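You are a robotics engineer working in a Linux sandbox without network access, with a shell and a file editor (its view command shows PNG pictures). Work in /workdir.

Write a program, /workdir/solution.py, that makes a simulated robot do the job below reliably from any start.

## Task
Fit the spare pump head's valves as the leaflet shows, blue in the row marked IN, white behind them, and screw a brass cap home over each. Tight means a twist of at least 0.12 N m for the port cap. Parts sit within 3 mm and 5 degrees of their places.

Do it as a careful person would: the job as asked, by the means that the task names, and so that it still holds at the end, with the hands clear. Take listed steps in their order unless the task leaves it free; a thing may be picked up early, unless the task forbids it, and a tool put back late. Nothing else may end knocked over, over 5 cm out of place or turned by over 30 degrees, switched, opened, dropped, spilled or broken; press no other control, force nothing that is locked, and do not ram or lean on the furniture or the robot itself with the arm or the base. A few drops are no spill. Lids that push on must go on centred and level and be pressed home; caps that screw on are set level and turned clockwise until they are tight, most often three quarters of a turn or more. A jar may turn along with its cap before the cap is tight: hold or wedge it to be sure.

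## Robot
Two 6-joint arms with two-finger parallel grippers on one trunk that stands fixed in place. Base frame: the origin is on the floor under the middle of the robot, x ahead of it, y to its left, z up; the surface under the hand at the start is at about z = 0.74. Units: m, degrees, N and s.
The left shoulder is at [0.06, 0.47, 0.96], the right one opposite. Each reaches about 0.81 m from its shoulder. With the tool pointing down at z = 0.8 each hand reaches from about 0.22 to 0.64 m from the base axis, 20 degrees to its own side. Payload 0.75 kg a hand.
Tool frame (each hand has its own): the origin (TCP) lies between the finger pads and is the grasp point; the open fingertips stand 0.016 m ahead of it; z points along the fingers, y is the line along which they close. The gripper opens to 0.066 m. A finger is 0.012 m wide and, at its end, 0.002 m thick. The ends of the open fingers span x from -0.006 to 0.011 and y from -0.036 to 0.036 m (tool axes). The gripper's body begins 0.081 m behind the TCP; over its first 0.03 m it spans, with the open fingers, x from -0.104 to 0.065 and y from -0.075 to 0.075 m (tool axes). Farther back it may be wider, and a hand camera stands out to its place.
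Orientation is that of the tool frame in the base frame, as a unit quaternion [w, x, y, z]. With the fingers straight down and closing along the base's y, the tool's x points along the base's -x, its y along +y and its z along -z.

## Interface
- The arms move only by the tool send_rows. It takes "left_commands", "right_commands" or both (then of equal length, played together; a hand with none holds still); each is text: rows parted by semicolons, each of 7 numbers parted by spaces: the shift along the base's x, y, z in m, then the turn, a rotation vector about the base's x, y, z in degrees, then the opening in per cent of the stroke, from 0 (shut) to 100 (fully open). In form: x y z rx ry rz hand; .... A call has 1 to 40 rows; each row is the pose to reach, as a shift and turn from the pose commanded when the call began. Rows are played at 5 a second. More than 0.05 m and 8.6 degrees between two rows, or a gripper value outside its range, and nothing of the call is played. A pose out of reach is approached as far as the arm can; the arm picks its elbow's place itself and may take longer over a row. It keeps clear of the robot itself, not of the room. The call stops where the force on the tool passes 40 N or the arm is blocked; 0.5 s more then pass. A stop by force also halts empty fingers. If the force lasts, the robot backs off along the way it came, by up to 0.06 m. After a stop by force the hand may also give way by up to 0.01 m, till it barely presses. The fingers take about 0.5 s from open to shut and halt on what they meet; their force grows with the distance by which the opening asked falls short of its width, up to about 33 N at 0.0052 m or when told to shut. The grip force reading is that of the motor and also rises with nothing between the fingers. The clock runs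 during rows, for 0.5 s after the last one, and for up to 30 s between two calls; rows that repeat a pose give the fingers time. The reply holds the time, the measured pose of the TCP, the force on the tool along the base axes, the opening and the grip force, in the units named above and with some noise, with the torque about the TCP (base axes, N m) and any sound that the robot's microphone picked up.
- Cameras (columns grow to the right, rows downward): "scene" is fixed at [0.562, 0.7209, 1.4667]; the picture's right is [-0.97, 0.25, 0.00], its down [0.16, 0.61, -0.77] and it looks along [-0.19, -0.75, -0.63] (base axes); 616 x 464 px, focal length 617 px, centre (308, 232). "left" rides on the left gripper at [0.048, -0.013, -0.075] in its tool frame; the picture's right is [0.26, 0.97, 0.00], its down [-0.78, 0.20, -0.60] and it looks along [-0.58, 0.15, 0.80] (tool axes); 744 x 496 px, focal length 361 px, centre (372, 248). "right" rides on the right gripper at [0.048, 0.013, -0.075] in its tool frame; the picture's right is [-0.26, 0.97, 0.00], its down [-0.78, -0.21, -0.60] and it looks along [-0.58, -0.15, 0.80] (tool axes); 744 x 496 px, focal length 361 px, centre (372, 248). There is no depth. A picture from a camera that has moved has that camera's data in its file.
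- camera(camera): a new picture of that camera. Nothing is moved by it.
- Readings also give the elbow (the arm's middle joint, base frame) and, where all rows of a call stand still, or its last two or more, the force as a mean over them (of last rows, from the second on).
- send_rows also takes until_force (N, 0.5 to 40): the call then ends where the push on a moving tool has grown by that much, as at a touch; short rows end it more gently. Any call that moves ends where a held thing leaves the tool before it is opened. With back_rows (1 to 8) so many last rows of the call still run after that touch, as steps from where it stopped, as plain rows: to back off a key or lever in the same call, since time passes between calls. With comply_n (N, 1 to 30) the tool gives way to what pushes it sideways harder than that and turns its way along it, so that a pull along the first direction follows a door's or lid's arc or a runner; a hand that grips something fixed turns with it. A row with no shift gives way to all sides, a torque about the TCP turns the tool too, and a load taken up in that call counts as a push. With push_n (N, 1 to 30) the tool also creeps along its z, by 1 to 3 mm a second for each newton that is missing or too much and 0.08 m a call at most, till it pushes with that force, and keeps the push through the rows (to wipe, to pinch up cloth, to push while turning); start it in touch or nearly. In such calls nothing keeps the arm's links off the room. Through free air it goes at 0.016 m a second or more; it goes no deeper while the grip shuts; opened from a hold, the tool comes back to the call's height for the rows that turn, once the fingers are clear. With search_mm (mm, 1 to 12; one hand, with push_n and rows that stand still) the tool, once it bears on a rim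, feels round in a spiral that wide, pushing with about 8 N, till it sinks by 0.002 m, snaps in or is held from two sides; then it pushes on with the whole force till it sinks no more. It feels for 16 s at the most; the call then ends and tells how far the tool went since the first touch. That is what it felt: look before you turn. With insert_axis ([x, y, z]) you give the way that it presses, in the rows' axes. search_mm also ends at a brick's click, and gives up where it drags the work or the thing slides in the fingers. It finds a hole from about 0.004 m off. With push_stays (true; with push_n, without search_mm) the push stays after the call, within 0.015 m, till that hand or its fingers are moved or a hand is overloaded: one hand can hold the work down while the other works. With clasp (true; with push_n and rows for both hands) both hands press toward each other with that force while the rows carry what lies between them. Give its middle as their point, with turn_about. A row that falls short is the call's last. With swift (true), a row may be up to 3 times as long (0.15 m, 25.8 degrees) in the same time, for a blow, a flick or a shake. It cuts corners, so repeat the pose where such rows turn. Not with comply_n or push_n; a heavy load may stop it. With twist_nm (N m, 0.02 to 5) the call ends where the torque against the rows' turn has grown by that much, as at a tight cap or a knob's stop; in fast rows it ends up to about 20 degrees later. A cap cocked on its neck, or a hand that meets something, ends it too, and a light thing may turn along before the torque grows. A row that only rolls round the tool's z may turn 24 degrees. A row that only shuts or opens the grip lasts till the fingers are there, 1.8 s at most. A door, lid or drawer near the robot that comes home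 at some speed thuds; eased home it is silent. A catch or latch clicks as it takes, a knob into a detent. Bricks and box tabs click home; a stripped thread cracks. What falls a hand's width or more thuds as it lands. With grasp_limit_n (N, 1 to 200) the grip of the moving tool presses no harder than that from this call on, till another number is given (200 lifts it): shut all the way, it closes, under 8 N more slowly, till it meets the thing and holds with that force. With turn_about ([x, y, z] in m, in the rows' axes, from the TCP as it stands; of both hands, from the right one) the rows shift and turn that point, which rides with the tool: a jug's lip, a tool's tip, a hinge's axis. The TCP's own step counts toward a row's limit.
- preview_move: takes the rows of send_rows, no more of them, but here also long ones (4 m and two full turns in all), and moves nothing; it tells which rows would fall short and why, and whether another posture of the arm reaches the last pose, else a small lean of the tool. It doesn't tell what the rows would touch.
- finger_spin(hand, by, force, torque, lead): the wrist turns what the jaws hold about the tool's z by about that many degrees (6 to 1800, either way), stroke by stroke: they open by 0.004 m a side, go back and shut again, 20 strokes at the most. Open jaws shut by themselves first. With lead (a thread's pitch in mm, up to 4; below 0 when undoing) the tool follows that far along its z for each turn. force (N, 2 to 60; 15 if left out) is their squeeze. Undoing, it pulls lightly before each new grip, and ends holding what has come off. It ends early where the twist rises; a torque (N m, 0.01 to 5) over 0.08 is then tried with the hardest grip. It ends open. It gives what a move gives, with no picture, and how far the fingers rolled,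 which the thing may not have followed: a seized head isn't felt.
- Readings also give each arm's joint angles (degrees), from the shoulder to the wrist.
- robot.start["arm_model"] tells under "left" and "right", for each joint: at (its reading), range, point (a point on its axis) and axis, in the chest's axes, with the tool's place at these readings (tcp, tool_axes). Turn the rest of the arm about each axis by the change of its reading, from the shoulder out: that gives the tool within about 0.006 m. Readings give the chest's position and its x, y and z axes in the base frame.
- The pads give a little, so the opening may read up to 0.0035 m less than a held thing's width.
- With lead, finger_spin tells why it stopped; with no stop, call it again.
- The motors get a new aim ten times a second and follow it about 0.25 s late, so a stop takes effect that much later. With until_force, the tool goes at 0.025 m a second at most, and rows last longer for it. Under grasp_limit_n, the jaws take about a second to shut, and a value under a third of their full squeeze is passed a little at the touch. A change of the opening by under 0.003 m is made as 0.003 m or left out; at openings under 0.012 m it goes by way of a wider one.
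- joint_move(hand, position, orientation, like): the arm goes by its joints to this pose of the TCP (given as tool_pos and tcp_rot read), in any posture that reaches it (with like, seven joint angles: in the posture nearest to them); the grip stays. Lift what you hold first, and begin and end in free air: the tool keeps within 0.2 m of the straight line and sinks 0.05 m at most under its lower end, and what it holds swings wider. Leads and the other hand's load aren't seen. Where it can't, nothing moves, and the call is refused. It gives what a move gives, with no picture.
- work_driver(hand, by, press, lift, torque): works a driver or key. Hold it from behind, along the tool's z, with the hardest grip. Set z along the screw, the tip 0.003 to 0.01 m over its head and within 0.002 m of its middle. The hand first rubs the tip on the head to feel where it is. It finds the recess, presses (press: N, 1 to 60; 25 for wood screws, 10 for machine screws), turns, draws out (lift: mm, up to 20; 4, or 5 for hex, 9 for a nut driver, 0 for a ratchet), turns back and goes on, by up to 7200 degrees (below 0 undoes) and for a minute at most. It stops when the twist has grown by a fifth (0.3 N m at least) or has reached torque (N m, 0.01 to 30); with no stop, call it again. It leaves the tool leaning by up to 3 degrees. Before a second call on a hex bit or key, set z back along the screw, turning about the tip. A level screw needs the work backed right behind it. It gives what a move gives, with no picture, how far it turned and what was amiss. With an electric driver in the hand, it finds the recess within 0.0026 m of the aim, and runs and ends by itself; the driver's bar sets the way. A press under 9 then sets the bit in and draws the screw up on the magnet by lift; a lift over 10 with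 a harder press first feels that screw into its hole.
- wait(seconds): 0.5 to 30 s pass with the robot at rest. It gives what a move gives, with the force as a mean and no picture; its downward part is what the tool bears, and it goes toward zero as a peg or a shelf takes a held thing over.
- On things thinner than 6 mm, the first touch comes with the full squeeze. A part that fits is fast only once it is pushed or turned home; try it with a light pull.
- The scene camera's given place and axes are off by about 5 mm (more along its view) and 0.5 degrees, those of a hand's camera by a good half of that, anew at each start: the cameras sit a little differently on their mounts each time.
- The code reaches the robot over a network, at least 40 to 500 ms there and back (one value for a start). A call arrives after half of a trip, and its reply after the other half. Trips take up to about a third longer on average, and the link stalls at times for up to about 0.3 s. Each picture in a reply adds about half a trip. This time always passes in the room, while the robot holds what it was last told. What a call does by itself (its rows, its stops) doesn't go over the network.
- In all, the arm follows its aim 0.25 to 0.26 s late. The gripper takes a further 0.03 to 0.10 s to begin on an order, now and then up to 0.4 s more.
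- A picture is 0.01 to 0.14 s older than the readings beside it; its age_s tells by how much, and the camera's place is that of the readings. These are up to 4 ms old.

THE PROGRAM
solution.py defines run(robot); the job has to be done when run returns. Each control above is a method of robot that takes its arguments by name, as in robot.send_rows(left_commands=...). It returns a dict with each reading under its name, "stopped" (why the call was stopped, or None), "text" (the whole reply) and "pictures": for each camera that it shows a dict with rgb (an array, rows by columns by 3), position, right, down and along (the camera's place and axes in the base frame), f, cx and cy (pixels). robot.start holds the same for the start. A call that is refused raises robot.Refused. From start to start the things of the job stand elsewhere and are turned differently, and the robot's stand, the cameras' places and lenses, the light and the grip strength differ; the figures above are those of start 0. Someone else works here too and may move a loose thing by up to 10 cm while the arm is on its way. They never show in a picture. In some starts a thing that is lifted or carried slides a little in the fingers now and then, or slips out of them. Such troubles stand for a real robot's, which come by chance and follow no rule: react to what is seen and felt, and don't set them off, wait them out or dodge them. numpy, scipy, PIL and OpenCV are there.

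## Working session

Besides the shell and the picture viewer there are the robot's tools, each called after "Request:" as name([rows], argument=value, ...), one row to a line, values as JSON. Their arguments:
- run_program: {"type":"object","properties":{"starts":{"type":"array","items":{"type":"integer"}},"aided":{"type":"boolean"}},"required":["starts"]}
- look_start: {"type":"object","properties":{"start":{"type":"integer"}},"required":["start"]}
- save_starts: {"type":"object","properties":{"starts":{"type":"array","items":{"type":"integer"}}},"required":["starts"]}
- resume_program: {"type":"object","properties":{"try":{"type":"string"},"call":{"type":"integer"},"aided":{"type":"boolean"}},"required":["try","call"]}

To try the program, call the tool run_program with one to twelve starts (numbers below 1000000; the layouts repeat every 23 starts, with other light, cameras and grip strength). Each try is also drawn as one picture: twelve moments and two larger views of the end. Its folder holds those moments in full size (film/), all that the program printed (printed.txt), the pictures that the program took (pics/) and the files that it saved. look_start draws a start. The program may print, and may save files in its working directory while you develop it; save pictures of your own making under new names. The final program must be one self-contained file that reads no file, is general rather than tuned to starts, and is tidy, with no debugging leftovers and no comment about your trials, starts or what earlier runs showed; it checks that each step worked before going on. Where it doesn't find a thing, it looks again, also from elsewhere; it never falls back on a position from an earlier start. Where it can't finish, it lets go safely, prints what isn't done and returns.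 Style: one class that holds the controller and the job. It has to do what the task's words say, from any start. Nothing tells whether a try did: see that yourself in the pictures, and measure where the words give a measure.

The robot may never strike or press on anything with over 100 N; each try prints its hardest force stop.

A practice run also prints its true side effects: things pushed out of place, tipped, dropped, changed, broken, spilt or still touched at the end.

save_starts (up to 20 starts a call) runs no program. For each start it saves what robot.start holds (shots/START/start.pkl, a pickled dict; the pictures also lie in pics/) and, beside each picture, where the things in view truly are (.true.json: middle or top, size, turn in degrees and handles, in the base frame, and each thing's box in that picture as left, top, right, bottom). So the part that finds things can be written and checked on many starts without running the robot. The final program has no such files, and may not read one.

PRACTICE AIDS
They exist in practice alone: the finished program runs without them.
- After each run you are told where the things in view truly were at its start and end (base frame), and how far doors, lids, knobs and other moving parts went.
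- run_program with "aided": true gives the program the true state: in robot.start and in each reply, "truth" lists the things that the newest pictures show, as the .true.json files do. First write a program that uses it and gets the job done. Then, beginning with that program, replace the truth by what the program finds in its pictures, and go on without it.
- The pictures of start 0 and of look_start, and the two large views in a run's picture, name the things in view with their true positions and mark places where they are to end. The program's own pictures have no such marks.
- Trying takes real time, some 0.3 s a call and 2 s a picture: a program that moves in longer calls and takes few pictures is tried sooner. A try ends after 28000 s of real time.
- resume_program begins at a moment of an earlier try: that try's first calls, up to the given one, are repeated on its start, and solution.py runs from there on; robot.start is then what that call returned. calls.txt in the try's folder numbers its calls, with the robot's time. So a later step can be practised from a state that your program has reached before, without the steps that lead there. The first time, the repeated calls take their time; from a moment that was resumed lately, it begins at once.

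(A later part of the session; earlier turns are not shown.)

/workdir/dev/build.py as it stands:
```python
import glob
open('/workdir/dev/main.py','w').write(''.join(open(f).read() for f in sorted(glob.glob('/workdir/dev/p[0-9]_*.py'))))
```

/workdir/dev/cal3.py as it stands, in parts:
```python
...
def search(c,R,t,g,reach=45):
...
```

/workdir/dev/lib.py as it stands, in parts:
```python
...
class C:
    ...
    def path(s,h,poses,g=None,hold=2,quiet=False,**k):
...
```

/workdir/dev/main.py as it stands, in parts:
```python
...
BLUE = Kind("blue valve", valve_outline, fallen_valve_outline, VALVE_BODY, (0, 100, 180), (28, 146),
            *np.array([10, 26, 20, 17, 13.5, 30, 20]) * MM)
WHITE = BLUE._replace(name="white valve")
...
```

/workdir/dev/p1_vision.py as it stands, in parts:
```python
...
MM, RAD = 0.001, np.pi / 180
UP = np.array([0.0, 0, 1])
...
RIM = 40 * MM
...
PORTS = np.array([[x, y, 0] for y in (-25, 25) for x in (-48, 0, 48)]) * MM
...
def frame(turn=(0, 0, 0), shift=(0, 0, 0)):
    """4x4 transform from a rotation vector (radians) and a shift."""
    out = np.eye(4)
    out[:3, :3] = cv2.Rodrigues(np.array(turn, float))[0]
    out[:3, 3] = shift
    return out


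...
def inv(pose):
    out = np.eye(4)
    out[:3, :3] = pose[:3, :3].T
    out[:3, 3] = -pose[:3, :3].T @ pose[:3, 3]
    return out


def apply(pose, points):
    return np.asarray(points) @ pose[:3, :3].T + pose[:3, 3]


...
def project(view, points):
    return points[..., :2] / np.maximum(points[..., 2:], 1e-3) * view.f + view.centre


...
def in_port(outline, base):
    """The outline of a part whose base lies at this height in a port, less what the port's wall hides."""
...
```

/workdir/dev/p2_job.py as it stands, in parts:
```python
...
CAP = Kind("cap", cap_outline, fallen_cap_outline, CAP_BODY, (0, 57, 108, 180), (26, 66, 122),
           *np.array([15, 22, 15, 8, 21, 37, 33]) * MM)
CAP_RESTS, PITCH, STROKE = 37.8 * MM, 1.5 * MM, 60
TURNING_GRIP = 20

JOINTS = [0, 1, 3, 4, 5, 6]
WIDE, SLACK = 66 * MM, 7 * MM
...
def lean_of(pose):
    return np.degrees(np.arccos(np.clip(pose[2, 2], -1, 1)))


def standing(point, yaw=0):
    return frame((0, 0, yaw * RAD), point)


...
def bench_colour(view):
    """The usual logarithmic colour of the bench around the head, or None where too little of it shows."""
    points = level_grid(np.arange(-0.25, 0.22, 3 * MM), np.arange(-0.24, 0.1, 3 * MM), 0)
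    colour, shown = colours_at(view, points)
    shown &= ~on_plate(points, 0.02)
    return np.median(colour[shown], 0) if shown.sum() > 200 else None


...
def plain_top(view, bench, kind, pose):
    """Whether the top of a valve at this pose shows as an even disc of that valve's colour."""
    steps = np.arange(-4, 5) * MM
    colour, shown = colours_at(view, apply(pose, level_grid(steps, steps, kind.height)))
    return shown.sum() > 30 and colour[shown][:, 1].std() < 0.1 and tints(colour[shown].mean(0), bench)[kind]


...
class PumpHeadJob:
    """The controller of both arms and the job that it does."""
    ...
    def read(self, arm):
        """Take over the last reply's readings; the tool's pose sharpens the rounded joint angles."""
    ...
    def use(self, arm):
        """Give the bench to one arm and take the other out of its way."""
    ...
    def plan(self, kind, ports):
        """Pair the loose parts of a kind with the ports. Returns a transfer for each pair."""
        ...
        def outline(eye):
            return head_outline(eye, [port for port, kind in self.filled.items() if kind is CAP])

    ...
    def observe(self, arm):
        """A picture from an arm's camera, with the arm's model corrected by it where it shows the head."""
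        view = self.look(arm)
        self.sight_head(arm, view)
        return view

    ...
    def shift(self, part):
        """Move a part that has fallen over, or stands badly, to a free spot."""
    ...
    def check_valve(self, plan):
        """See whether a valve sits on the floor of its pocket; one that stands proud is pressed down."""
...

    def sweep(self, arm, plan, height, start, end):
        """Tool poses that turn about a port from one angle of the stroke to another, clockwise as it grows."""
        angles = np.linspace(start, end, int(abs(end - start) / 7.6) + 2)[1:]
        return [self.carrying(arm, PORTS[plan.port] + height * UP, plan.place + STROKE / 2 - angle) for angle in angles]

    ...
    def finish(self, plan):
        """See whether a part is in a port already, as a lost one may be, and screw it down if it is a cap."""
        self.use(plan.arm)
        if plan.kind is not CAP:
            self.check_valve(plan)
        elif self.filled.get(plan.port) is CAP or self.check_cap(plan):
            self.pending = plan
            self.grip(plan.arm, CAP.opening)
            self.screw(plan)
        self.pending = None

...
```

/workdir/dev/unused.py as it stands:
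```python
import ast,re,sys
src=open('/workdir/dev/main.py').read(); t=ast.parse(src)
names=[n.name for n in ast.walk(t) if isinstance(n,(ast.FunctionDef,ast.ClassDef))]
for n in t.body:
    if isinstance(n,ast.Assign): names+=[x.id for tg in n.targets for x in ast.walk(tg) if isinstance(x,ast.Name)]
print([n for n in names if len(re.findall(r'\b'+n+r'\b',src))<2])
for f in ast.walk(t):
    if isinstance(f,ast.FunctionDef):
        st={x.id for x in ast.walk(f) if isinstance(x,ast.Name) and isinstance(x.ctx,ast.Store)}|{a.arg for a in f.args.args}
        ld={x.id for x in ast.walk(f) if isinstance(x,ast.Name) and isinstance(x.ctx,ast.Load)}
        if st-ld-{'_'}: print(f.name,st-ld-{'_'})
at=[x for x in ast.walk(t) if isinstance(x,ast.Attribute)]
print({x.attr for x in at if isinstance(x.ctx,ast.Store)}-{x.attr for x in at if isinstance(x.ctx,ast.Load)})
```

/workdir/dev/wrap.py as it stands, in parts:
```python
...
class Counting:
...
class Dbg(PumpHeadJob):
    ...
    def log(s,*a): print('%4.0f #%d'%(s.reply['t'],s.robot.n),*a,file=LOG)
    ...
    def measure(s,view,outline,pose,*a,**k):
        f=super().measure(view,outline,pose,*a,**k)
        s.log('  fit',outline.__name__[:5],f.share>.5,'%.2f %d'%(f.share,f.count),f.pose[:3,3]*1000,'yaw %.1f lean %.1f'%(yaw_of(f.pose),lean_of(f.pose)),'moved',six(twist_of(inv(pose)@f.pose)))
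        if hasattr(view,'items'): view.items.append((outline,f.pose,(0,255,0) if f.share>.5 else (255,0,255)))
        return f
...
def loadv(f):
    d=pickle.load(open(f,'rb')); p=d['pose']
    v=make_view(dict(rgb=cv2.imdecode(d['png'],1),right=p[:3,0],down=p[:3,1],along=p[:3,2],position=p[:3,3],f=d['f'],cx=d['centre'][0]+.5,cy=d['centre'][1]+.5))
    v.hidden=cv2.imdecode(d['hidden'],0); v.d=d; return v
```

Request:
run_program(starts=[107,101,85,110,71,94])

```text
start 107: the program ran to its end; ended at 816 s after 431 calls; force stops 0; side effects: none; picture: runs/036_start107/film.png
truly, at the start (base frame, m): inlet valve middle [0.57, 0.168, 0.753], turned 115.0 degrees; inlet valve middle [0.671, 0.135, 0.753], turned -125.0 degrees; inlet valve middle [0.616, 0.094, 0.753], turned -88.0 degrees; outlet valve middle [0.363, -0.028, 0.753], turned -167.0 degrees; outlet valve middle [0.391, -0.067, 0.753], turned -124.0 degrees; outlet valve middle [0.416, -0.133, 0.753], turned 111.0 degrees; port cap middle [0.401, 0.204, 0.751], turned -175.0 degrees; port cap middle [0.53, 0.219, 0.751], turned -129.0 degrees; port cap middle [0.481, 0.181, 0.751], turned -132.0 degrees; port cap middle [0.436, 0.133, 0.751], turned -112.0 degrees; port cap middle [0.354, 0.065, 0.751], turned -148.0 degrees; port cap middle [0.309, 0.106, 0.751], turned -167.0 degrees; nozzle kit box middle [0.612, 0.23, 0.75], turned -42.0 degrees; brown mailer right inner wall middle [0.63, 0.34, 0.741], turned to -0.0 degrees (shut 90.0, open 0.0); leaflet middle [0.682, -0.107, 0.873], turned -131.0 degrees; brown mailer right wall top middle [0.654, 0.364, 0.741], turned to -0.0 degrees (shut 90.0, open 0.0)
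truly, at the end (base frame, m): inlet valve middle [0.452, 0.007, 0.773], turned 106.0 degrees; inlet valve middle [0.52, 0.074, 0.773], turned -168.0 degrees; inlet valve middle [0.486, 0.04, 0.773], turned -41.0 degrees; outlet valve middle [0.521, 0.009, 0.78], turned -136.0 degrees; outlet valve middle [0.555, 0.039, 0.773], turned -50.0 degrees; outlet valve middle [0.487, -0.029, 0.773], turned 94.0 degrees; port cap middle [0.401, 0.204, 0.751], turned -175.0 degrees; port cap middle [0.53, 0.219, 0.751], turned -129.0 degrees; port cap middle [0.481, 0.181, 0.751], turned -132.0 degrees; port cap middle [0.436, 0.133, 0.751], turned -112.0 degrees; port cap middle [0.354, 0.065, 0.751], turned -148.0 degrees; port cap middle [0.309, 0.106, 0.751], turned -167.0 degrees; tap lever middle [0.465, -0.489, 1.02], turned to -0.0 degrees (shut 0.0, open 90.0)
truly, parts that move: brown mailer right inner wall turns from 90 (shut) to 0 (open) degrees: -0 at the start, -0 to -0 on the way, -0 at the end; brown mailer right wall top turns from 90 (shut) to 0 (open) degrees: -0 at the start, -0 to -0 on the way, -0 at the end; tap lever turns from 0 (shut) to 90 (open) degrees: -0 at the start, -0 to -0 on the way, -0 at the end; brown mailer right lid wing turns from 90 (shut) to 0 (open) degrees: 0 at the start, 0 to 0 on the way, 0 at the end; brown mailer right back ear turns from 90 (shut) to 0 (open) degrees: 0 at the start, 0 to 0 on the way, 0 at the end; brown mailer right outer wall turns from 90 (shut) to 0 (open) degrees: -0 at the start, -0 to -0 on the way, -0 at the end; brown mailer right front ear turns from 90 (shut) to 0 (open) degrees: -0 at the start, -0 to -0 on the way, -0 at the end
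Setback: practice drop.
Setback: practice drop.
Setback: a white valve is not where it was left.
Setback: a white valve is missing.
Setback: a white valve is not where it was left.
Setback: a white valve is not where it was left.
Setback: a white valve is not where it was left.
Setback: a white valve is not where it was left.
Setback: a white valve is not where it was left.
Setback: a white valve is missing.
Not done: 1 x white valve to fit, 6 x cap to fit, 6 x cap to tighten.

start 101: the program ran to its end; ended at 722 s after 450 calls; force stops 0; side effects: none; picture: runs/036_start101/film.png
truly, at the start (base frame, m): inlet valve middle [0.382, 0.232, 0.753], turned 68.0 degrees; inlet valve middle [0.522, 0.305, 0.753], turned -88.0 degrees; inlet valve middle [0.631, 0.2, 0.753], turned -76.0 degrees; outlet valve middle [0.324, 0.043, 0.753], turned 0.0 degrees; outlet valve middle [0.353, -0.002, 0.753], turned -114.0 degrees; outlet valve middle [0.404, -0.027, 0.753], turned -65.0 degrees; port cap middle [0.381, 0.3, 0.751], turned -129.0 degrees; port cap middle [0.48, 0.328, 0.751], turned -143.0 degrees; port cap middle [0.415, 0.265, 0.751], turned -126.0 degrees; port cap middle [0.337, 0.203, 0.751], turned -158.0 degrees; port cap middle [0.281, 0.166, 0.751], turned -131.0 degrees; port cap middle [0.315, 0.122, 0.751], turned -108.0 degrees; leaflet middle [0.66, -0.013, 0.873], turned -140.0 degrees; nozzle kit box middle [0.576, 0.336, 0.75], turned -42.0 degrees; brown mailer right inner wall middle [0.595, 0.446, 0.741], turned to -0.0 degrees (shut 90.0, open 0.0); tap lever middle [0.429, -0.383, 1.02], turned to -0.0 degrees (shut 0.0, open 90.0)
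truly, at the end (base frame, m): inlet valve middle [0.45, 0.146, 0.773], turned -68.0 degrees; outlet valve middle [0.452, 0.077, 0.773], turned -99.0 degrees; port cap middle [0.52, 0.145, 0.784], turned -76.0 degrees; port cap middle [0.452, 0.077, 0.789], turned -103.0 degrees; port cap middle [0.486, 0.111, 0.789], turned -48.0 degrees; port cap middle [0.45, 0.146, 0.789], turned -34.0 degrees; port cap middle [0.484, 0.18, 0.789], turned -18.0 degrees; port cap middle [0.416, 0.112, 0.789], turned 15.0 degrees; tap lever middle [0.429, -0.383, 1.02], turned to -0.0 degrees (shut 0.0, open 90.0); nozzle kit box middle [0.576, 0.336, 0.75], turned -42.0 degrees
truly, parts that move: brown mailer right inner wall turns from 90 (shut) to 0 (open) degrees: -0 at the start, -0 to -0 on the way, -0 at the end; tap lever turns from 0 (shut) to 90 (open) degrees: -0 at the start, -0 to -0 on the way, -0 at the end; brown mailer right lid wing turns from 90 (shut) to 0 (open) degrees: 0 at the start, 0 to 0 on the way, 0 at the end; brown mailer right wall top turns from 90 (shut) to 0 (open) degrees: -0 at the start, -0 to -0 on the way, -0 at the end; brown mailer right back ear turns from 90 (shut) to 0 (open) degrees: 0 at the start, 0 to 0 on the way, 0 at the end; brown mailer right outer wall turns from 90 (shut) to 0 (open) degrees: -0 at the start, -0 to -0 on the way, -0 at the end; brown mailer right front ear turns from 90 (shut) to 0 (open) degrees: -0 at the start, -0 to -0 on the way, -0 at the end; brown mailer lid turns from 90 (shut) to 0 (open) degrees: -0 at the start, -0 to -0 on the way, -0 at the end
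Setback: practice drop.
Setback: practice drop.
Setback: practice drop.
Setback: practice drop.
Setback: practice drop.
Setback: practice drop.
Setback: practice drop.
Setback: practice drop.
All six valves are fitted and all six caps are tight.

start 85: the program ran to its end; ended at 621 s after 357 calls; force stops 0; side effects: none; picture: runs/036_start85/film.png
truly, at the start (base frame, m): inlet valve middle [0.576, 0.236, 0.753], turned -119.0 degrees; inlet valve middle [0.609, 0.168, 0.753], turned -108.0 degrees; inlet valve middle [0.671, 0.247, 0.753], turned 31.0 degrees; outlet valve middle [0.352, 0.003, 0.753], turned -151.0 degrees; outlet valve middle [0.408, -0.031, 0.753], turned -128.0 degrees; outlet valve middle [0.462, -0.078, 0.753], turned -96.0 degrees; port cap middle [0.446, 0.272, 0.751], turned -120.0 degrees; port cap middle [0.525, 0.259, 0.751], turned -136.0 degrees; port cap middle [0.363, 0.185, 0.751], turned -162.0 degrees; port cap middle [0.413, 0.225, 0.751], turned 51.0 degrees; port cap middle [0.34, 0.117, 0.751], turned 150.0 degrees; port cap middle [0.312, 0.051, 0.751], turned -32.0 degrees; nozzle kit box middle [0.612, 0.301, 0.75], turned -42.0 degrees; brown mailer right inner wall middle [0.63, 0.411, 0.741], turned to -0.0 degrees (shut 90.0, open 0.0); brown mailer right wall top middle [0.654, 0.435, 0.741], turned to -0.0 degrees (shut 90.0, open 0.0); brown mailer right front ear middle [0.63, 0.526, 0.741], turned to -0.0 degrees (shut 90.0, open 0.0)
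truly, at the end (base frame, m): inlet valve middle [0.486, 0.111, 0.773], turned -52.0 degrees; inlet valve middle [0.52, 0.145, 0.773], turned -129.0 degrees; inlet valve middle [0.452, 0.077, 0.773], turned 21.0 degrees; outlet valve middle [0.517, 0.075, 0.78], turned -126.0 degrees; outlet valve middle [0.487, 0.042, 0.773], turned 168.0 degrees; outlet valve middle [0.555, 0.11, 0.773], turned -52.0 degrees; port cap middle [0.446, 0.272, 0.751], turned -120.0 degrees; port cap middle [0.525, 0.259, 0.751], turned -136.0 degrees; port cap middle [0.363, 0.185, 0.751], turned -162.0 degrees; port cap middle [0.413, 0.225, 0.751], turned 51.0 degrees; port cap middle [0.34, 0.117, 0.751], turned 150.0 degrees; port cap middle [0.312, 0.051, 0.751], turned -32.0 degrees; tap lever middle [0.465, -0.418, 1.02], turned to -0.0 degrees (shut 0.0, open 90.0)
truly, parts that move: brown mailer right inner wall turns from 90 (shut) to 0 (open) degrees: -0 at the start, -0 to -0 on the way, -0 at the end; brown mailer right wall top turns from 90 (shut) to 0 (open) degrees: -0 at the start, -0 to -0 on the way, -0 at the end; brown mailer right front ear turns from 90 (shut) to 0 (open) degrees: -0 at the start, -0 to -0 on the way, -0 at the end; tap lever turns from 0 (shut) to 90 (open) degrees: -0 at the start, -0 to -0 on the way, -0 at the end; brown mailer right back ear turns from 90 (shut) to 0 (open) degrees: 0 at the start, 0 to 0 on the way, 0 at the end; brown mailer right lid wing turns from 90 (shut) to 0 (open) degrees: 0 at the start, 0 to 0 on the way, 0 at the end
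Setback: practice drop.
Setback: practice drop.
Setback: a white valve is missing.
Setback: a white valve is missing.
Setback: a white valve is missing.
Not done: 1 x white valve to fit, 6 x cap to fit, 6 x cap to tighten.

start 110: the program ran to its end; ended at 1227 s after 684 calls; force stops 0; side effects: none; picture: runs/036_start110/film.png
truly, at the start (base frame, m): inlet valve middle [0.512, -0.115, 0.753], turned -177.0 degrees; inlet valve middle [0.623, -0.206, 0.753], turned -176.0 degrees; inlet valve middle [0.647, -0.25, 0.753], turned 45.0 degrees; outlet valve middle [0.349, -0.132, 0.753], turned 143.0 degrees; outlet valve middle [0.37, -0.341, 0.753], turned 166.0 degrees; outlet valve middle [0.303, -0.301, 0.753], turned -94.0 degrees; port cap middle [0.532, -0.037, 0.751], turned 175.0 degrees; port cap middle [0.636, -0.11, 0.751], turned -24.0 degrees; port cap middle [0.466, -0.07, 0.751], turned 170.0 degrees; port cap middle [0.462, -0.127, 0.751], turned 173.0 degrees; port cap middle [0.401, -0.071, 0.751], turned -164.0 degrees; port cap middle [0.304, -0.101, 0.751], turned -89.0 degrees; leaflet middle [0.491, -0.476, 0.873], turned -178.0 degrees; tap lever middle [0.083, -0.574, 1.02], turned to -0.0 degrees (shut 0.0, open 90.0)
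truly, at the end (base frame, m): inlet valve middle [0.424, -0.215, 0.773], turned 146.0 degrees; outlet valve middle [0.424, -0.265, 0.773], turned 124.0 degrees; port cap middle [0.472, -0.215, 0.789], turned -35.0 degrees; port cap middle [0.52, -0.265, 0.784], turned 61.0 degrees; port cap middle [0.424, -0.215, 0.789], turned 177.0 degrees; port cap middle [0.52, -0.215, 0.788], turned 101.0 degrees; port cap middle [0.424, -0.265, 0.789], turned 177.0 degrees; port cap middle [0.472, -0.265, 0.789], turned -121.0 degrees; tap lever middle [0.083, -0.574, 1.02], turned to -0.0 degrees (shut 0.0, open 90.0); leaflet middle [0.491, -0.476, 0.873], turned -178.0 degrees
truly, parts that move: tap lever turns from 0 (shut) to 90 (open) degrees: -0 at the start, -0 to -0 on the way, -0 at the end; brown mailer right inner wall turns from 90 (shut) to 0 (open) degrees: -0 at the start, -0 to -0 on the way, -0 at the end; brown mailer right wall top turns from 90 (shut) to 0 (open) degrees: -0 at the start, -0 to -0 on the way, -0 at the end; brown mailer right outer wall turns from 90 (shut) to 0 (open) degrees: -0 at the start, -0 to -0 on the way, -0 at the end; brown mailer right back ear turns from 90 (shut) to 0 (open) degrees: 0 at the start, 0 to 0 on the way, 0 at the end; brown mailer right lid wing turns from 90 (shut) to 0 (open) degrees: 0 at the start, 0 to 0 on the way, 0 at the end; brown mailer right front ear turns from 90 (shut) to 0 (open) degrees: -0 at the start, -0 to -0 on the way, -0 at the end
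Setback: practice drop.
Setback: practice drop.
Setback: a white valve is missing.
Setback: a white valve is missing.
Setback: practice drop.
Setback: practice drop.
Setback: practice drop.
Setback: practice drop.
Setback: practice drop.
Setback: practice drop.
All six valves are fitted and all six caps are tight.

start 71: the program ran to its end; ended at 1608 s after 773 calls; force stops 0; side effects: none; picture: runs/036_start71/film.png
truly, at the start (base frame, m): inlet valve middle [0.578, 0.18, 0.753], turned 4.0 degrees; inlet valve middle [0.611, 0.146, 0.753], turned 8.0 degrees; inlet valve middle [0.656, 0.118, 0.753], turned -67.0 degrees; outlet valve middle [0.324, -0.034, 0.753], turned -53.0 degrees; outlet valve middle [0.385, -0.095, 0.753], turned -105.0 degrees; outlet valve middle [0.442, -0.104, 0.753], turned -91.0 degrees; port cap middle [0.4, 0.172, 0.751], turned -118.0 degrees; port cap middle [0.525, 0.214, 0.751], turned -159.0 degrees; port cap middle [0.478, 0.148, 0.751], turned -135.0 degrees; port cap middle [0.398, 0.087, 0.751], turned -108.0 degrees; port cap middle [0.335, 0.056, 0.751], turned 107.0 degrees; port cap middle [0.257, 0.073, 0.751], turned 134.0 degrees; nozzle kit box middle [0.612, 0.23, 0.75], turned -42.0 degrees; leaflet middle [0.699, -0.108, 0.873], turned -127.0 degrees; brown mailer right inner wall middle [0.63, 0.34, 0.741], turned to -0.0 degrees (shut 90.0, open 0.0); brown mailer right wall top middle [0.654, 0.364, 0.741], turned to -0.0 degrees (shut 90.0, open 0.0)
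truly, at the end (base frame, m): inlet valve middle [0.452, 0.006, 0.773], turned -3.0 degrees; inlet valve middle [0.519, 0.074, 0.773], turned -107.0 degrees; port cap middle [0.52, 0.074, 0.789], turned -135.0 degrees; port cap middle [0.486, 0.04, 0.789], turned -139.0 degrees; port cap middle [0.521, 0.005, 0.789], turned -3.0 degrees; port cap middle [0.452, 0.006, 0.789], turned 0.0 degrees; port cap middle [0.487, -0.029, 0.789], turned 126.0 degrees; port cap middle [0.555, 0.039, 0.784], turned 169.0 degrees
truly, parts that move: brown mailer right inner wall turns from 90 (shut) to 0 (open) degrees: -0 at the start, -0 to -0 on the way, -0 at the end; brown mailer right wall top turns from 90 (shut) to 0 (open) degrees: -0 at the start, -0 to -0 on the way, -0 at the end; tap lever turns from 0 (shut) to 90 (open) degrees: -0 at the start, -0 to -0 on the way, -0 at the end; brown mailer right back ear turns from 90 (shut) to 0 (open) degrees: 0 at the start, 0 to 0 on the way, 0 at the end; brown mailer right lid wing turns from 90 (shut) to 0 (open) degrees: 0 at the start, 0 to 0 on the way, 0 at the end; brown mailer right outer wall turns from 90 (shut) to 0 (open) degrees: -0 at the start, -0 to -0 on the way, -0 at the end; brown mailer right front ear turns from 90 (shut) to 0 (open) degrees: -0 at the start, -0 to -0 on the way, -0 at the end
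Setback: practice drop.
Setback: practice drop.
Setback: a white valve is no longer held as it was.
Setback: a white valve is not where it was left.
Setback: practice drop.
Setback: the left arm was stopped: stopped in row 5 (left hand): the held thing left the tool; the commanded pose is now the measured one.
Setback: practice drop.
Setback: the left arm was stopped: out of reach.
Setback: the jaws missed a cap.
Setback: practice drop.
Setback: practice drop.
Setback: practice drop.
Setback: practice drop.
All six valves are fitted and all six caps are tight.

start 94: the program ran to its end; ended at 1021 s after 522 calls; force stops 0; side effects: none; picture: runs/036_start94/film.png
truly, at the start (base frame, m): inlet valve middle [0.578, 0.18, 0.753], turned 4.0 degrees; inlet valve middle [0.611, 0.146, 0.753], turned 8.0 degrees; inlet valve middle [0.656, 0.119, 0.753], turned -67.0 degrees; outlet valve middle [0.324, -0.034, 0.753], turned -53.0 degrees; outlet valve middle [0.386, -0.095, 0.753], turned -105.0 degrees; outlet valve middle [0.442, -0.104, 0.753], turned -91.0 degrees; port cap middle [0.4, 0.172, 0.751], turned -118.0 degrees; port cap middle [0.525, 0.215, 0.751], turned -159.0 degrees; port cap middle [0.478, 0.148, 0.751], turned -135.0 degrees; port cap middle [0.398, 0.087, 0.751], turned -108.0 degrees; port cap middle [0.335, 0.056, 0.751], turned 107.0 degrees; port cap middle [0.257, 0.073, 0.751], turned 134.0 degrees; nozzle kit box middle [0.612, 0.23, 0.75], turned -42.0 degrees; brown mailer right inner wall middle [0.63, 0.341, 0.741], turned to -0.0 degrees (shut 90.0, open 0.0); brown mailer right wall top middle [0.654, 0.365, 0.741], turned to -0.0 degrees (shut 90.0, open 0.0)
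truly, at the end (base frame, m): inlet valve middle [0.486, 0.04, 0.773], turned -112.0 degrees; inlet valve middle [0.452, 0.006, 0.773], turned 3.0 degrees; inlet valve middle [0.519, 0.074, 0.773], turned -106.0 degrees; outlet valve middle [0.521, 0.005, 0.773], turned -16.0 degrees; outlet valve middle [0.487, -0.029, 0.773], turned -119.0 degrees; outlet valve middle [0.557, 0.036, 0.78], turned -57.0 degrees; port cap middle [0.4, 0.172, 0.751], turned -118.0 degrees; port cap middle [0.525, 0.215, 0.751], turned -159.0 degrees; port cap middle [0.478, 0.148, 0.751], turned -135.0 degrees; port cap middle [0.398, 0.087, 0.751], turned -108.0 degrees; port cap middle [0.335, 0.056, 0.751], turned 107.0 degrees; port cap middle [0.257, 0.073, 0.751], turned 134.0 degrees; tap lever middle [0.465, -0.489, 1.02], turned to -0.0 degrees (shut 0.0, open 90.0)
truly, parts that move: brown mailer right inner wall turns from 90 (shut) to 0 (open) degrees: -0 at the start, -0 to -0 on the way, -0 at the end; brown mailer right wall top turns from 90 (shut) to 0 (open) degrees: -0 at the start, -0 to -0 on the way, -0 at the end; tap lever turns from 0 (shut) to 90 (open) degrees: -0 at the start, -0 to -0 on the way, -0 at the end; brown mailer right back ear turns from 90 (shut) to 0 (open) degrees: 0 at the start, 0 to 0 on the way, 0 at the end; brown mailer right lid wing turns from 90 (shut) to 0 (open) degrees: 0 at the start, 0 to 0 on the way, 0 at the end; brown mailer right outer wall turns from 90 (shut) to 0 (open) degrees: -0 at the start, -0 to -0 on the way, -0 at the end; brown mailer right front ear turns from 90 (shut) to 0 (open) degrees: -0 at the start, -0 to -0 on the way, -0 at the end
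Setback: practice drop.
Setback: practice drop.
Setback: a white valve is not where it was left.
Setback: a white valve is not where it was left.
Setback: a white valve is missing.
Setback: a white valve is missing.
Setback: a white valve is not where it was left.
Setback: a white valve is not where it was left.
Setback: a white valve is missing.
Not done: 1 x white valve to fit, 6 x cap to fit, 6 x cap to tighten.
```

```bash
cd /workdir
for s in 107 101 85 110 71 94; do echo "== $s empty FP: $(sed -n '1,/EMPTY DONE/p' runs/036_start$s/log.txt | grep -c 'CHECK.*True')"; sed -n '/EMPTY DONE/,$p' runs/036_start$s/log.txt | grep -E "DROP|CHECK check_cap|SEIZE" | awk '{$1="";$2="";print}' | sed 's/CHECK check_cap cap/cc/; s/strain.*//' | tr '\n' ';' | cut -c1-700; echo; done
```

```text
== 107 empty FP: 0
  DROP blue valve 2 off 3.7;  SEIZE left blue valve h30 t12 ;  DROP white valve 4 off 2.3;

== 101 empty FP: 0
  DROP blue valve 1 off 2.3;  SEIZE left blue valve h-15 t21 ;  DROP white valve 3 off 0.6;  DROP cap 3 off 0.0;  cc 3 True;  DROP cap 4 off 0.0;  cc 4 False;  cc 5 False;  cc 0 False;  cc 1 False;  cc 2 True;  DROP cap 4 off 2.2;  cc 4 True;  DROP cap 5 off 3.5;  cc 5 True;  DROP cap 0 off 3.0;  cc 0 True;  DROP cap 1 off 4.9;  cc 1 True;

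== 85 empty FP: 0
  DROP blue valve 1 off 3.5;  SEIZE left blue valve h-60 t0 ;  DROP white valve 4 off 5.4;

== 110 empty FP: 0
  DROP blue valve 1 off 4.8;  SEIZE right blue valve h55 t0 ;  DROP white valve 4 off 4.2;  SEIZE right white valve h60 t9 ;  DROP cap 3 off 0.0;  cc 3 True;  DROP cap 4 off 0.0;  cc 4 False;  cc 5 False;  cc 0 False;  cc 1 False;  cc 2 True;  DROP cap 4 off 1.2;  cc 4 True;  DROP cap 5 off 0.5;  cc 5 True;  DROP cap 0 off 0.5;  cc 0 False;  SEIZE right cap h65 t-15 ;  SEIZE right cap h90 t-33 ;  DROP cap 1 off 5.6;  cc 1 True;

== 71 empty FP: 0
  DROP blue valve 2 off 4.8;  SEIZE left blue valve h-10 t27 ;  DROP white valve 3 off 4.6;  SEIZE left white valve h-35 t-12 ;  DROP cap 3 off 0.0;  cc 3 False;  SEIZE left cap h-55 t51 ;  DROP cap 4 off 0.0;  cc 4 False;  cc 5 False;  cc 0 False;  cc 1 False;  cc 2 True;  SEIZE left cap h10 t48 ;  SEIZE left cap h10 t51 ;  SEIZE left cap h-15 t48 ;  SEIZE left cap h10 t15 ;  SEIZE left cap h-60 t36 ;  DROP cap 4 off 4.0;  cc 4 True;  DROP cap 5 off 0.1;  cc 5 True;  DROP cap 0 off 3.4;  cc 0 True;  DROP cap 1 off 5.7;  cc 1 True;

== 94 empty FP: 0
  DROP blue valve 1 off 3.9;  SEIZE left blue valve h65 t45 ;  DROP white valve 3 off 2.5;
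```

```bash
cd /workdir; for s in 107 85 94; do echo == $s; grep -A22 "DROP white" runs/036_start$s/log.txt | grep -E "DROP|look|fit |CHECK" | cut -c1-100 | head -7; grep -B3 "EXAMINE white" runs/036_start$s/log.txt | grep -E "look|EXAMINE" | paste - - | awk '{$1="";$2="";$5="";$6="";print}' | grep -E "\[-?[0-9]{1,2}\.[0-9] (1|2|3)[0-9]\.[0-9]" | head -5| cut -c1-100; done
```

```text
== 107
 288 #186 DROP white valve 4 off 2.3
 292 #191   look 67
 292 #191   fit visib False 0.29 84 [0.1 25.0 17.3] yaw 0.0 lean 2.0 moved [-1.8 -1.0 -0.0 0.1 -0.0 
 294 #193   look 68
 294 #193   fit visib False 0.32 79 [0.1 24.7 16.1] yaw -0.1 lean 5.6 moved [-5.4 1.4 0.0 0.1 -0.3 -
 296 #195   look 69
 296 #195   fit visib False 0.32 87 [0.3 25.0 15.4] yaw 0.3 lean 7.7 moved [6.1 4.7 0.0 0.3 -0.0 -4.
  look 74   EXAMINE white valve True 0.48 1.30 [-1.3 20.0 46.1] lean 41 low 30.0 False
  look 75   EXAMINE white valve False 0.46 1.11 [-1.3 20.0 46.1] lean 41 low 31.4 False
  look 115   EXAMINE white valve False 0.32 1.73 [-2.5 29.5 34.0] lean 54 low 36.2 False
  look 130   EXAMINE white valve True 0.49 1.34 [-1.9 20.9 44.9] lean 42 low 28.9 False
  look 131   EXAMINE white valve False 0.47 1.06 [-1.9 20.9 44.9] lean 42 low 28.1 False
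== 85
 227 #161 DROP white valve 4 off 5.4
 232 #166   look 65
 232 #166   fit visib False 0.42 103 [2.5 24.3 23.1] yaw 0.4 lean 10.9 moved [5.0 9.7 -0.0 2.5 -0.7 
 238 #170   look 66
 238 #170   fit visib False 0.29 95 [-0.2 25.0 21.7] yaw -0.0 lean 2.4 moved [2.2 -0.9 0.0 -0.2 -0.0
 239 #172   look 67
 239 #172   fit visib False 0.28 92 [-0.3 25.0 20.9] yaw -0.0 lean 1.5 moved [1.5 0.1 -0.0 -0.3 -0.0
  look 72   EXAMINE white valve False 0.41 1.34 [2.0 28.0 34.0] lean 34 low 33.9 False
  look 106   EXAMINE white valve False 0.40 1.32 [3.5 29.5 34.0] lean 27 low 35.1 False
  look 132   EXAMINE white valve False 0.27 1.45 [3.5 28.0 34.0] lean 16 low 32.5 False
== 94
 317 #195 DROP white valve 3 off 2.5
 322 #200   look 78
 322 #200   fit visib True 0.56 76 [-47.1 25.7 28.6] yaw -0.3 lean 8.2 moved [-4.2 7.1 0.0 0.9 0.7 8
 329 #204   look 79
 329 #204   fit visib False 0.42 79 [-48.5 24.7 17.3] yaw 0.0 lean 2.1 moved [-1.7 -1.1 -0.0 -0.5 -0
 331 #206   look 80
 331 #206   fit visib False 0.40 78 [-48.2 24.8 19.5] yaw -0.0 lean 0.3 moved [-0.2 -0.2 -0.0 -0.2 -
  look 85   EXAMINE white valve True 0.48 1.21 [-43.1 19.5 52.8] lean 23 low 37.3 False
  look 94   EXAMINE white valve False 0.47 0.93 [-43.1 19.5 52.8] lean 19 low 31.1 False
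  look 150   EXAMINE white valve False 0.48 1.26 [-47.5 28.0 34.0] lean 23 low 37.1 False
  look 184   EXAMINE white valve True 0.50 1.10 [-46.9 29.2 40.2] lean 19 low 25.0 False
  look 185   EXAMINE white valve False 0.46 1.01 [-46.9 29.2 40.2] lean 18 low 30.8 False
```

```bash
cd /workdir; python3 - <<'E'
import cv2,numpy as np,sys
sys.path.insert(0,'dev'); import os; os.chdir('/tmp'); from wrap import *; os.chdir('/workdir')
ims=[]
for s,port,ns in ((107,4,(67,68,69,74)),(85,4,(65,66,67,72)),(94,3,(78,79,80,85))):
    row=[]
    for n in ns:
        v=loadv(f'runs/036_start{s}/v{n:03d}.pkl'); p=apply(inv(v.pose),PORTS[port]+[0,0,.042]); u,w=project(v,p[None])[0]; k=240/(0.055*v.f/p[2])
        M=np.array([[k,0,120-k*u],[0,k,120-k*w]]); row.append(cv2.warpAffine(v.rgb.astype('u1'),M,(240,240),flags=cv2.INTER_CUBIC)[...,::-1])
    ims.append(np.hstack(row))
cv2.imwrite('view/a.png',np.vstack(ims))
E
grep -n "def valve_outline" -A32 dev/p1_vision.py | cut -c1-125; grep -n "def in_port" -A16 dev/p1_vision.py
```

```text
162:def valve_outline(eye):
163-    """An upright valve's visible edges in its own frame: origin under the base."""
164-    ring = circle(10 * MM, 9.4 * MM, 48)
165-    lower = np.vstack([ring, near_side(eye, 7.4, 9.8, 24), near_side(eye, 9.9, 6.6, 32), near_side(eye, 9.6, 3, 32),
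166-                       flanks(eye, 7.4, 11, 24, 6), flanks(eye, 10, 4, 9, 3)])
167-    return np.vstack([circle(7.45 * MM, 24.9 * MM, 48), near_side(eye, 6.3, 26, 24),
168-                      lower[~behind(lower, eye, (0, 0), 7.3 * MM, 0.010, 0.026)]])
169-
170-
171-def cylinders(eye, body):
172-    """The edges of stacked cylinders, each given by its radius and its two ends in millimetres."""
173-    ends = [circle(radius * MM, z * MM, int(4 * radius)) for radius, low, high in body for z in (low, high)]
174-    sides = [flanks(eye, radius, low, high, int((high - low) / 2) + 1) for radius, low, high in body
175-             if np.hypot(*eye[:2]) > 2 * radius * MM]
176-    return ends + sides
177-
178-
179-def unhidden(edges, eye, body):
180-    for radius, low, high in body:
181-        edges = edges[~behind(edges, eye, (0, 0), (radius - 0.25) * MM, (low + 0.1) * MM, (high - 0.1) * MM)]
182-    return edges
183-
184-
185-def fallen_cap_outline(eye):
186-    """A cap's edges as seen from any side."""
187-    return unhidden(np.vstack([hexagon(eye), circle(8 * MM, 0, 30), *cylinders(eye, CAP_BODY[:2])]), eye, CAP_BODY)
188-
189-
190-def fallen_valve_outline(eye):
191-    """A valve's edges as seen from any side."""
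192-    return unhidden(np.vstack([circle(5.3 * MM, 0, 24), *cylinders(eye, VALVE_BODY)]), eye, VALVE_BODY)
193-
194-
360:def in_port(outline, base):
361-    """The outline of a part whose base lies at this height in a port, less what the port's wall hides."""
362-    def visible(eye):
363-        edges = outline(eye)
364-        share = (RIM - base - edges[:, 2]) / (eye[2] - edges[:, 2])
365-        at_rim = edges[:, :2] + (eye[:2] - edges[:, :2]) * share[:, None]
366-        return edges[(share < 0) | (np.hypot(*at_rim.T) < 12 * MM)]
367-    return visible
368-
369-
370-def colours_at(view, points):
371-    """Logarithmic colours at a grid of points in the head's frame, and which of them the picture shows."""
372-    local = apply(inv(view.pose), points)
373-    uv = project(view, local)
374-    shown = (local[..., 2] > 0.02) & ((uv > 1) & (uv < np.array(view.hidden.shape[::-1]) - 2)).all(-1)
375-    return sample(view.log, uv), shown & (sample(view.hidden, uv) == 0)
376-Traceback (most recent call last):
  File "<stdin>", line 2, in <module>
ModuleNotFoundError: No module named 'wrap'
```

View /workdir/view/a.png

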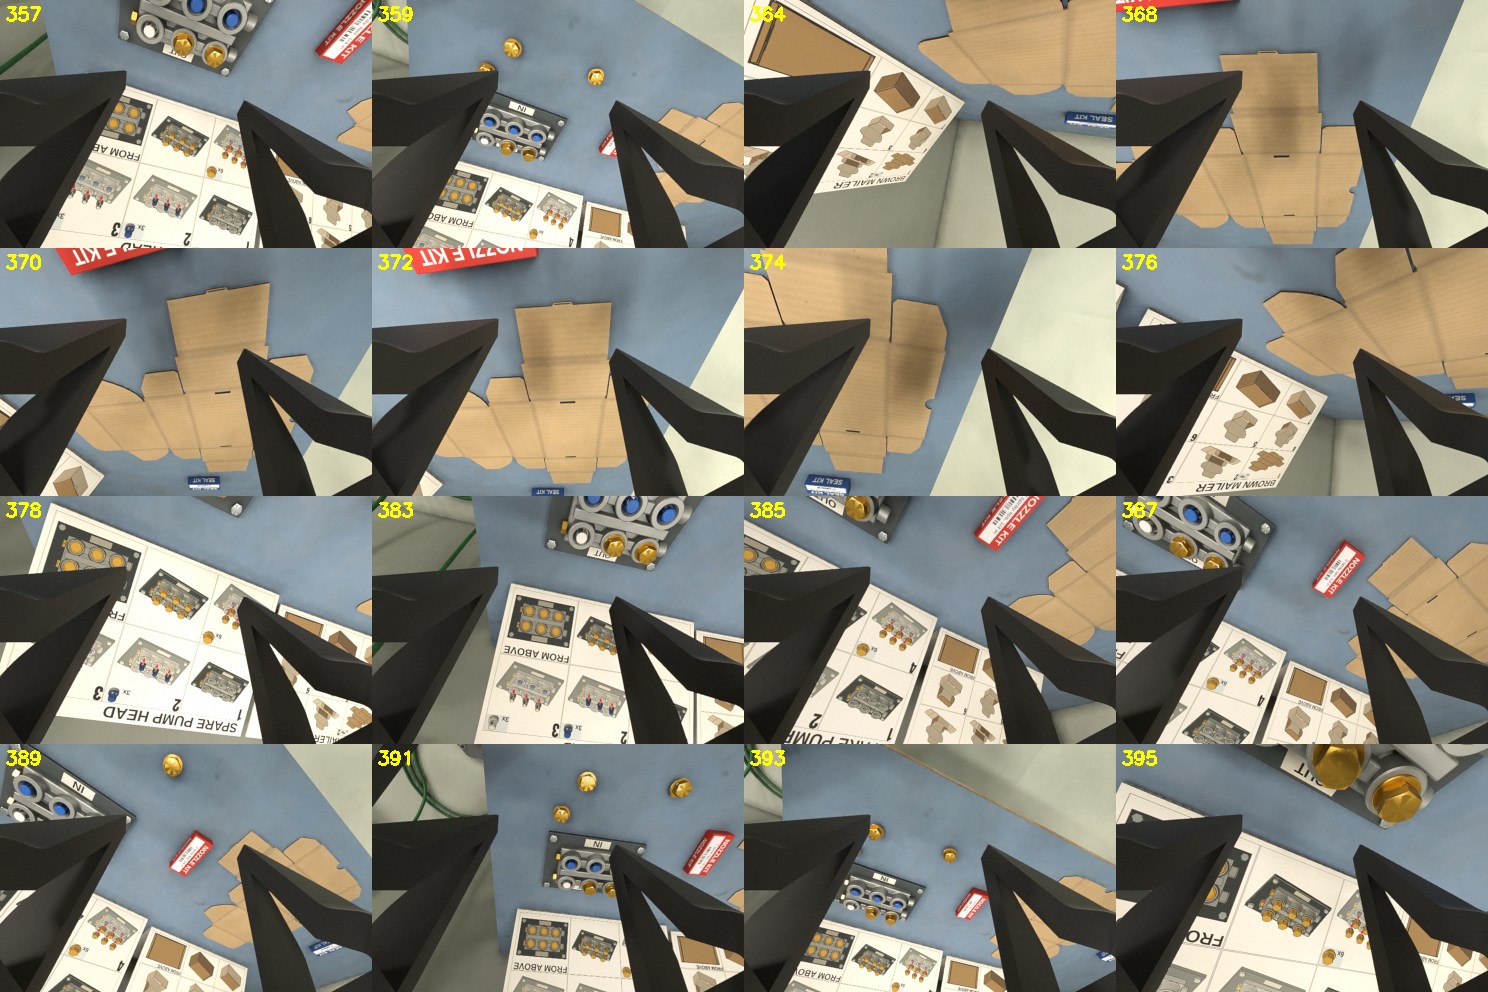

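```bash
cd /workdir; cat > dev/portzoom.py <<'E'
"""portzoom.py run:port:n,n,n ...  -> view/a.png, one row for each argument"""
import sys,os; sys.path.insert(0,'/workdir/dev'); os.chdir('/tmp')
from wrap import *
os.chdir('/workdir'); ims=[]
for a in sys.argv[1:]:
    run,port,ns=a.split(':'); row=[]
    for n in ns.split(','):
        v=loadv(f'runs/{run}/v{int(n):03d}.pkl'); p=apply(inv(v.pose),PORTS[int(port)]+[0,0,.042]); u,w=project(v,p[None])[0]; k=220/(0.055*v.f/p[2])
        row.append(cv2.warpAffine(v.rgb.astype('u1'),np.array([[k,0,110-k*u],[0,k,110-k*w]]),(220,220),flags=cv2.INTER_CUBIC)[...,::-1])
    ims.append(np.hstack(row))
cv2.imwrite('view/a.png',np.vstack(ims))
E
python3 dev/portzoom.py 036_start107:4:67,68,69,74 036_start85:4:65,66,67,72 036_start94:3:78,79,80,85
```

```text
(no output)
```

View /workdir/view/a.png

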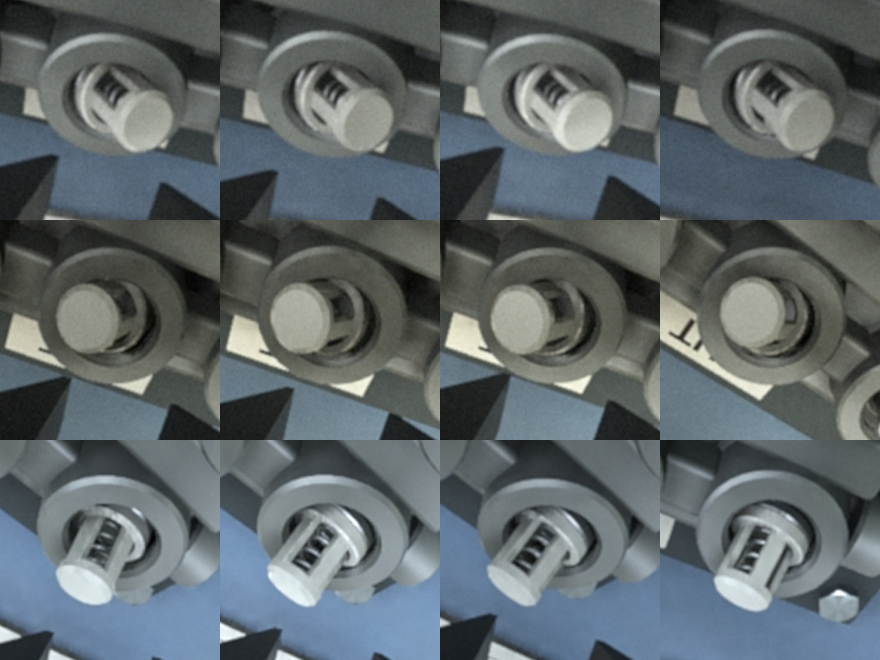

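```bash
cd /workdir; python3 - <<'E'
def rep(a,b):
    global s
    assert s.count(a)==1,(s.count(a),a); s=s.replace(a,b)
p='dev/p1_vision.py'; s=open(p).read()
rep('''def in_port(outline, base):
    """The outline of a part whose base lies at this height in a port, less what the port's wall hides."""
    def visible(eye):
        edges = outline(eye)
        share = (RIM - base - edges[:, 2]) / (eye[2] - edges[:, 2])
        at_rim = edges[:, :2] + (eye[:2] - edges[:, :2]) * share[:, None]
''','''def in_port(outline, base, lean=0):
    """The outline of a part whose base lies at this height in a port, less what the port's wall hides."""
    def visible(eye):
        edges, pose = outline(eye), frame((0, lean * RAD, 0), base * UP)
        points, eye = apply(pose, edges[:, :3]), apply(pose, eye)
        share = (RIM - points[:, 2]) / (eye[2] - points[:, 2])
        at_rim = points[:, :2] + (eye[:2] - points[:, :2]) * share[:, None]
''')
open(p,'w').write(s)
E
python3 dev/build.py
cat > dev/e8.py <<'E'
import sys,os,re,glob; sys.path.insert(0,'/workdir/dev'); os.chdir('/tmp')
from wrap import *
from multiprocessing import Pool
os.chdir('/workdir')
def cocked(view,kind,port,base=28*MM,lean=20):
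    poses=[standing(PORTS[port]+base*UP,h)@frame((0,lean*RAD,0)) for h in range(0,360,20)]
    return max((PumpHeadJob.measure(view,in_port(kind.outline,base,lean),p,[3,2,0.1,0.7,0.7,0.7],4) for p in poses),key=lambda f:f.score)
def one(a):
    tag,f,kind,port=a; v=loadv(f); kind=BLUE if kind=='blue' else WHITE; fit=cocked(v,kind,port); b=bench_colour(v)
    return tag,f[9:-4],kind.name[0],port,fit.share,fit.count,lean_of(fit.pose),(fit.pose[:3,3]-PORTS[port])*1000,b is not None and plain_top(v,b,kind,fit.pose)
jobs=[]
for f in sorted(glob.glob(f'runs/{sys.argv[1]}_start*/log.txt')):
    looks=[]; tag='empty'; seen=set()
    for l in open(f):
        if m:=re.search(r'  look (\d+)',l): looks.append(int(m[1]))
        if 'EMPTY DONE' in l: tag='other'
        if 'DROP' in l: tag='drop'
        if m:=re.search(r'CHECK check_valve (\w+) valve (\d) (\w+)',l):
            t='seated' if m[3]=='True' else tag
            for n in looks[-1:] if t!='drop' else looks[-3::2]: jobs.append((t,f[:-7]+'v%03d.pkl'%n,m[1],int(m[2])))
            if tag=='drop': tag='other'
R=Pool(4).map(one,jobs)
for t in ('empty','seated'):
    x=np.array([r[4] for r in R if r[0]==t]); y=[r[4] for r in R if r[0]==t and r[8]]
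    print(t,len(x),'share max %.2f med %.2f'%(x.max(),np.median(x)),'plain',len(y),'max %.2f'%max(y+[0]))
for r in R:
    if r[0]=='drop': print(r[1],r[2],r[3],'%.2f %d lean %.0f'%r[4:7],r[7],r[8])
E
nproc; time python3 dev/e8.py 036
```

```text
2
empty 36 share max 0.43 med 0.39 plain 0 max 0.00
seated 33 share max 0.57 med 0.48 plain 15 max 0.57
start101/v033 b 1 0.60 97 lean 22 [-0.3 0.0 28.0] True
start101/v035 b 1 0.60 103 lean 22 [0.3 -0.3 27.7] True
start107/v034 b 2 0.59 96 lean 23 [0.4 0.0 28.2] True
start107/v036 b 2 0.64 93 lean 24 [0.5 -0.1 28.0] True
start107/v067 w 4 0.38 105 lean 22 [0.1 -0.2 28.1] True
start107/v069 w 4 0.43 102 lean 22 [-0.2 -0.4 27.4] True
start110/v032 b 1 0.56 124 lean 22 [0.1 -1.4 27.7] True
start110/v034 b 1 0.54 122 lean 21 [0.2 -1.2 27.6] True
start110/v065 w 4 0.54 149 lean 22 [0.1 -0.8 28.4] True
start110/v067 w 4 0.57 147 lean 22 [0.2 -0.9 28.5] True
start71/v033 b 2 0.55 98 lean 24 [-0.3 -0.6 27.5] True
start71/v035 b 2 0.51 106 lean 24 [0.3 -0.6 27.6] True
start71/v078 w 3 0.52 95 lean 24 [0.1 -0.2 28.3] True
start71/v080 w 3 0.50 94 lean 24 [0.1 -0.3 28.2] True
start85/v032 b 1 0.57 111 lean 22 [0.2 0.2 28.4] True
start85/v034 b 1 0.56 110 lean 22 [0.5 0.1 28.2] True
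start85/v065 w 4 0.62 108 lean 24 [-0.5 0.0 28.7] True
start85/v067 w 4 0.50 107 lean 24 [0.2 -0.1 28.2] True
start94/v033 b 1 0.48 147 lean 21 [0.7 -0.6 27.2] True
start94/v035 b 1 0.48 137 lean 21 [1.0 0.5 27.4] True
start94/v078 w 3 0.65 119 lean 17 [-0.7 -1.0 27.9] True
start94/v080 w 3 0.44 109 lean 20 [-0.9 -0.1 28.8] True
real	1m42.901s
user	3m19.303s
sys	0m0.930s
```

```bash
cd /workdir; python3 - <<'E'
def rep(a,b):
    global s
    assert s.count(a)==1,(s.count(a),a); s=s.replace(a,b)
p='dev/p2_job.py'; s=open(p).read()
rep('''TURNING_GRIP = 20
''','''TURNING_GRIP = 20
POCKET_EDGE, ASLANT = 28 * MM, 22
''')
rep('''    def sweep(self''','''    def free_valve(self, plan):
        """Take out a valve if it is stuck aslant in a port, with its foot on the edge of the pocket."""
        kind, view, foot = plan.kind, self.observe(plan.arm), PORTS[plan.port] + POCKET_EDGE * UP
        outline, leaning = in_port(kind.outline, POCKET_EDGE, ASLANT), frame((0, ASLANT * RAD, 0))
        fit = max((self.measure(view, outline, standing(foot, heading) @ leaning, [3, 2, 0.1, 0.7, 0.7, 0.7], 4)
                   for heading in range(0, 360, 20)), key=lambda fit: fit.score)
        if fit.share > 0.35 and plain_top(view, plan.arm.bench, kind, fit.pose):
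            self.shift(SimpleNamespace(kind=kind, pose=fit.pose, ready=False))

    def sweep(self''')
rep('''        """See whether a part is in a port already, as a lost one may be, and screw it down if it is a cap."""
        self.use(plan.arm)
        if plan.kind is not CAP:
            self.check_valve(plan)
''','''        """See to a part that may be in a port already, such as one that has fallen in or is half screwed on."""
        self.use(plan.arm)
        if plan.kind is not CAP:
            if not self.check_valve(plan):
                self.free_valve(plan)
''')
open(p,'w').write(s)
E
python3 dev/build.py; python3 dev/unused.py; awk 'length>120' dev/main.py
cat > solution.py <<'E'
import sys; sys.path.insert(0,'/workdir/dev')
from wrap import *
class Valves(PortDropper):
    drops=(0,2,3,4,5)
    def transfer(s,kind,ports):
        if kind is CAP: s.tight.update(range(6)); s.filled.update({p:CAP for p in range(6)}); print('valves done'); return
        super().transfer(kind,ports)
def run(robot): Valves(Counting(robot)).run()
E
```

```text
['__init__']
set()
```

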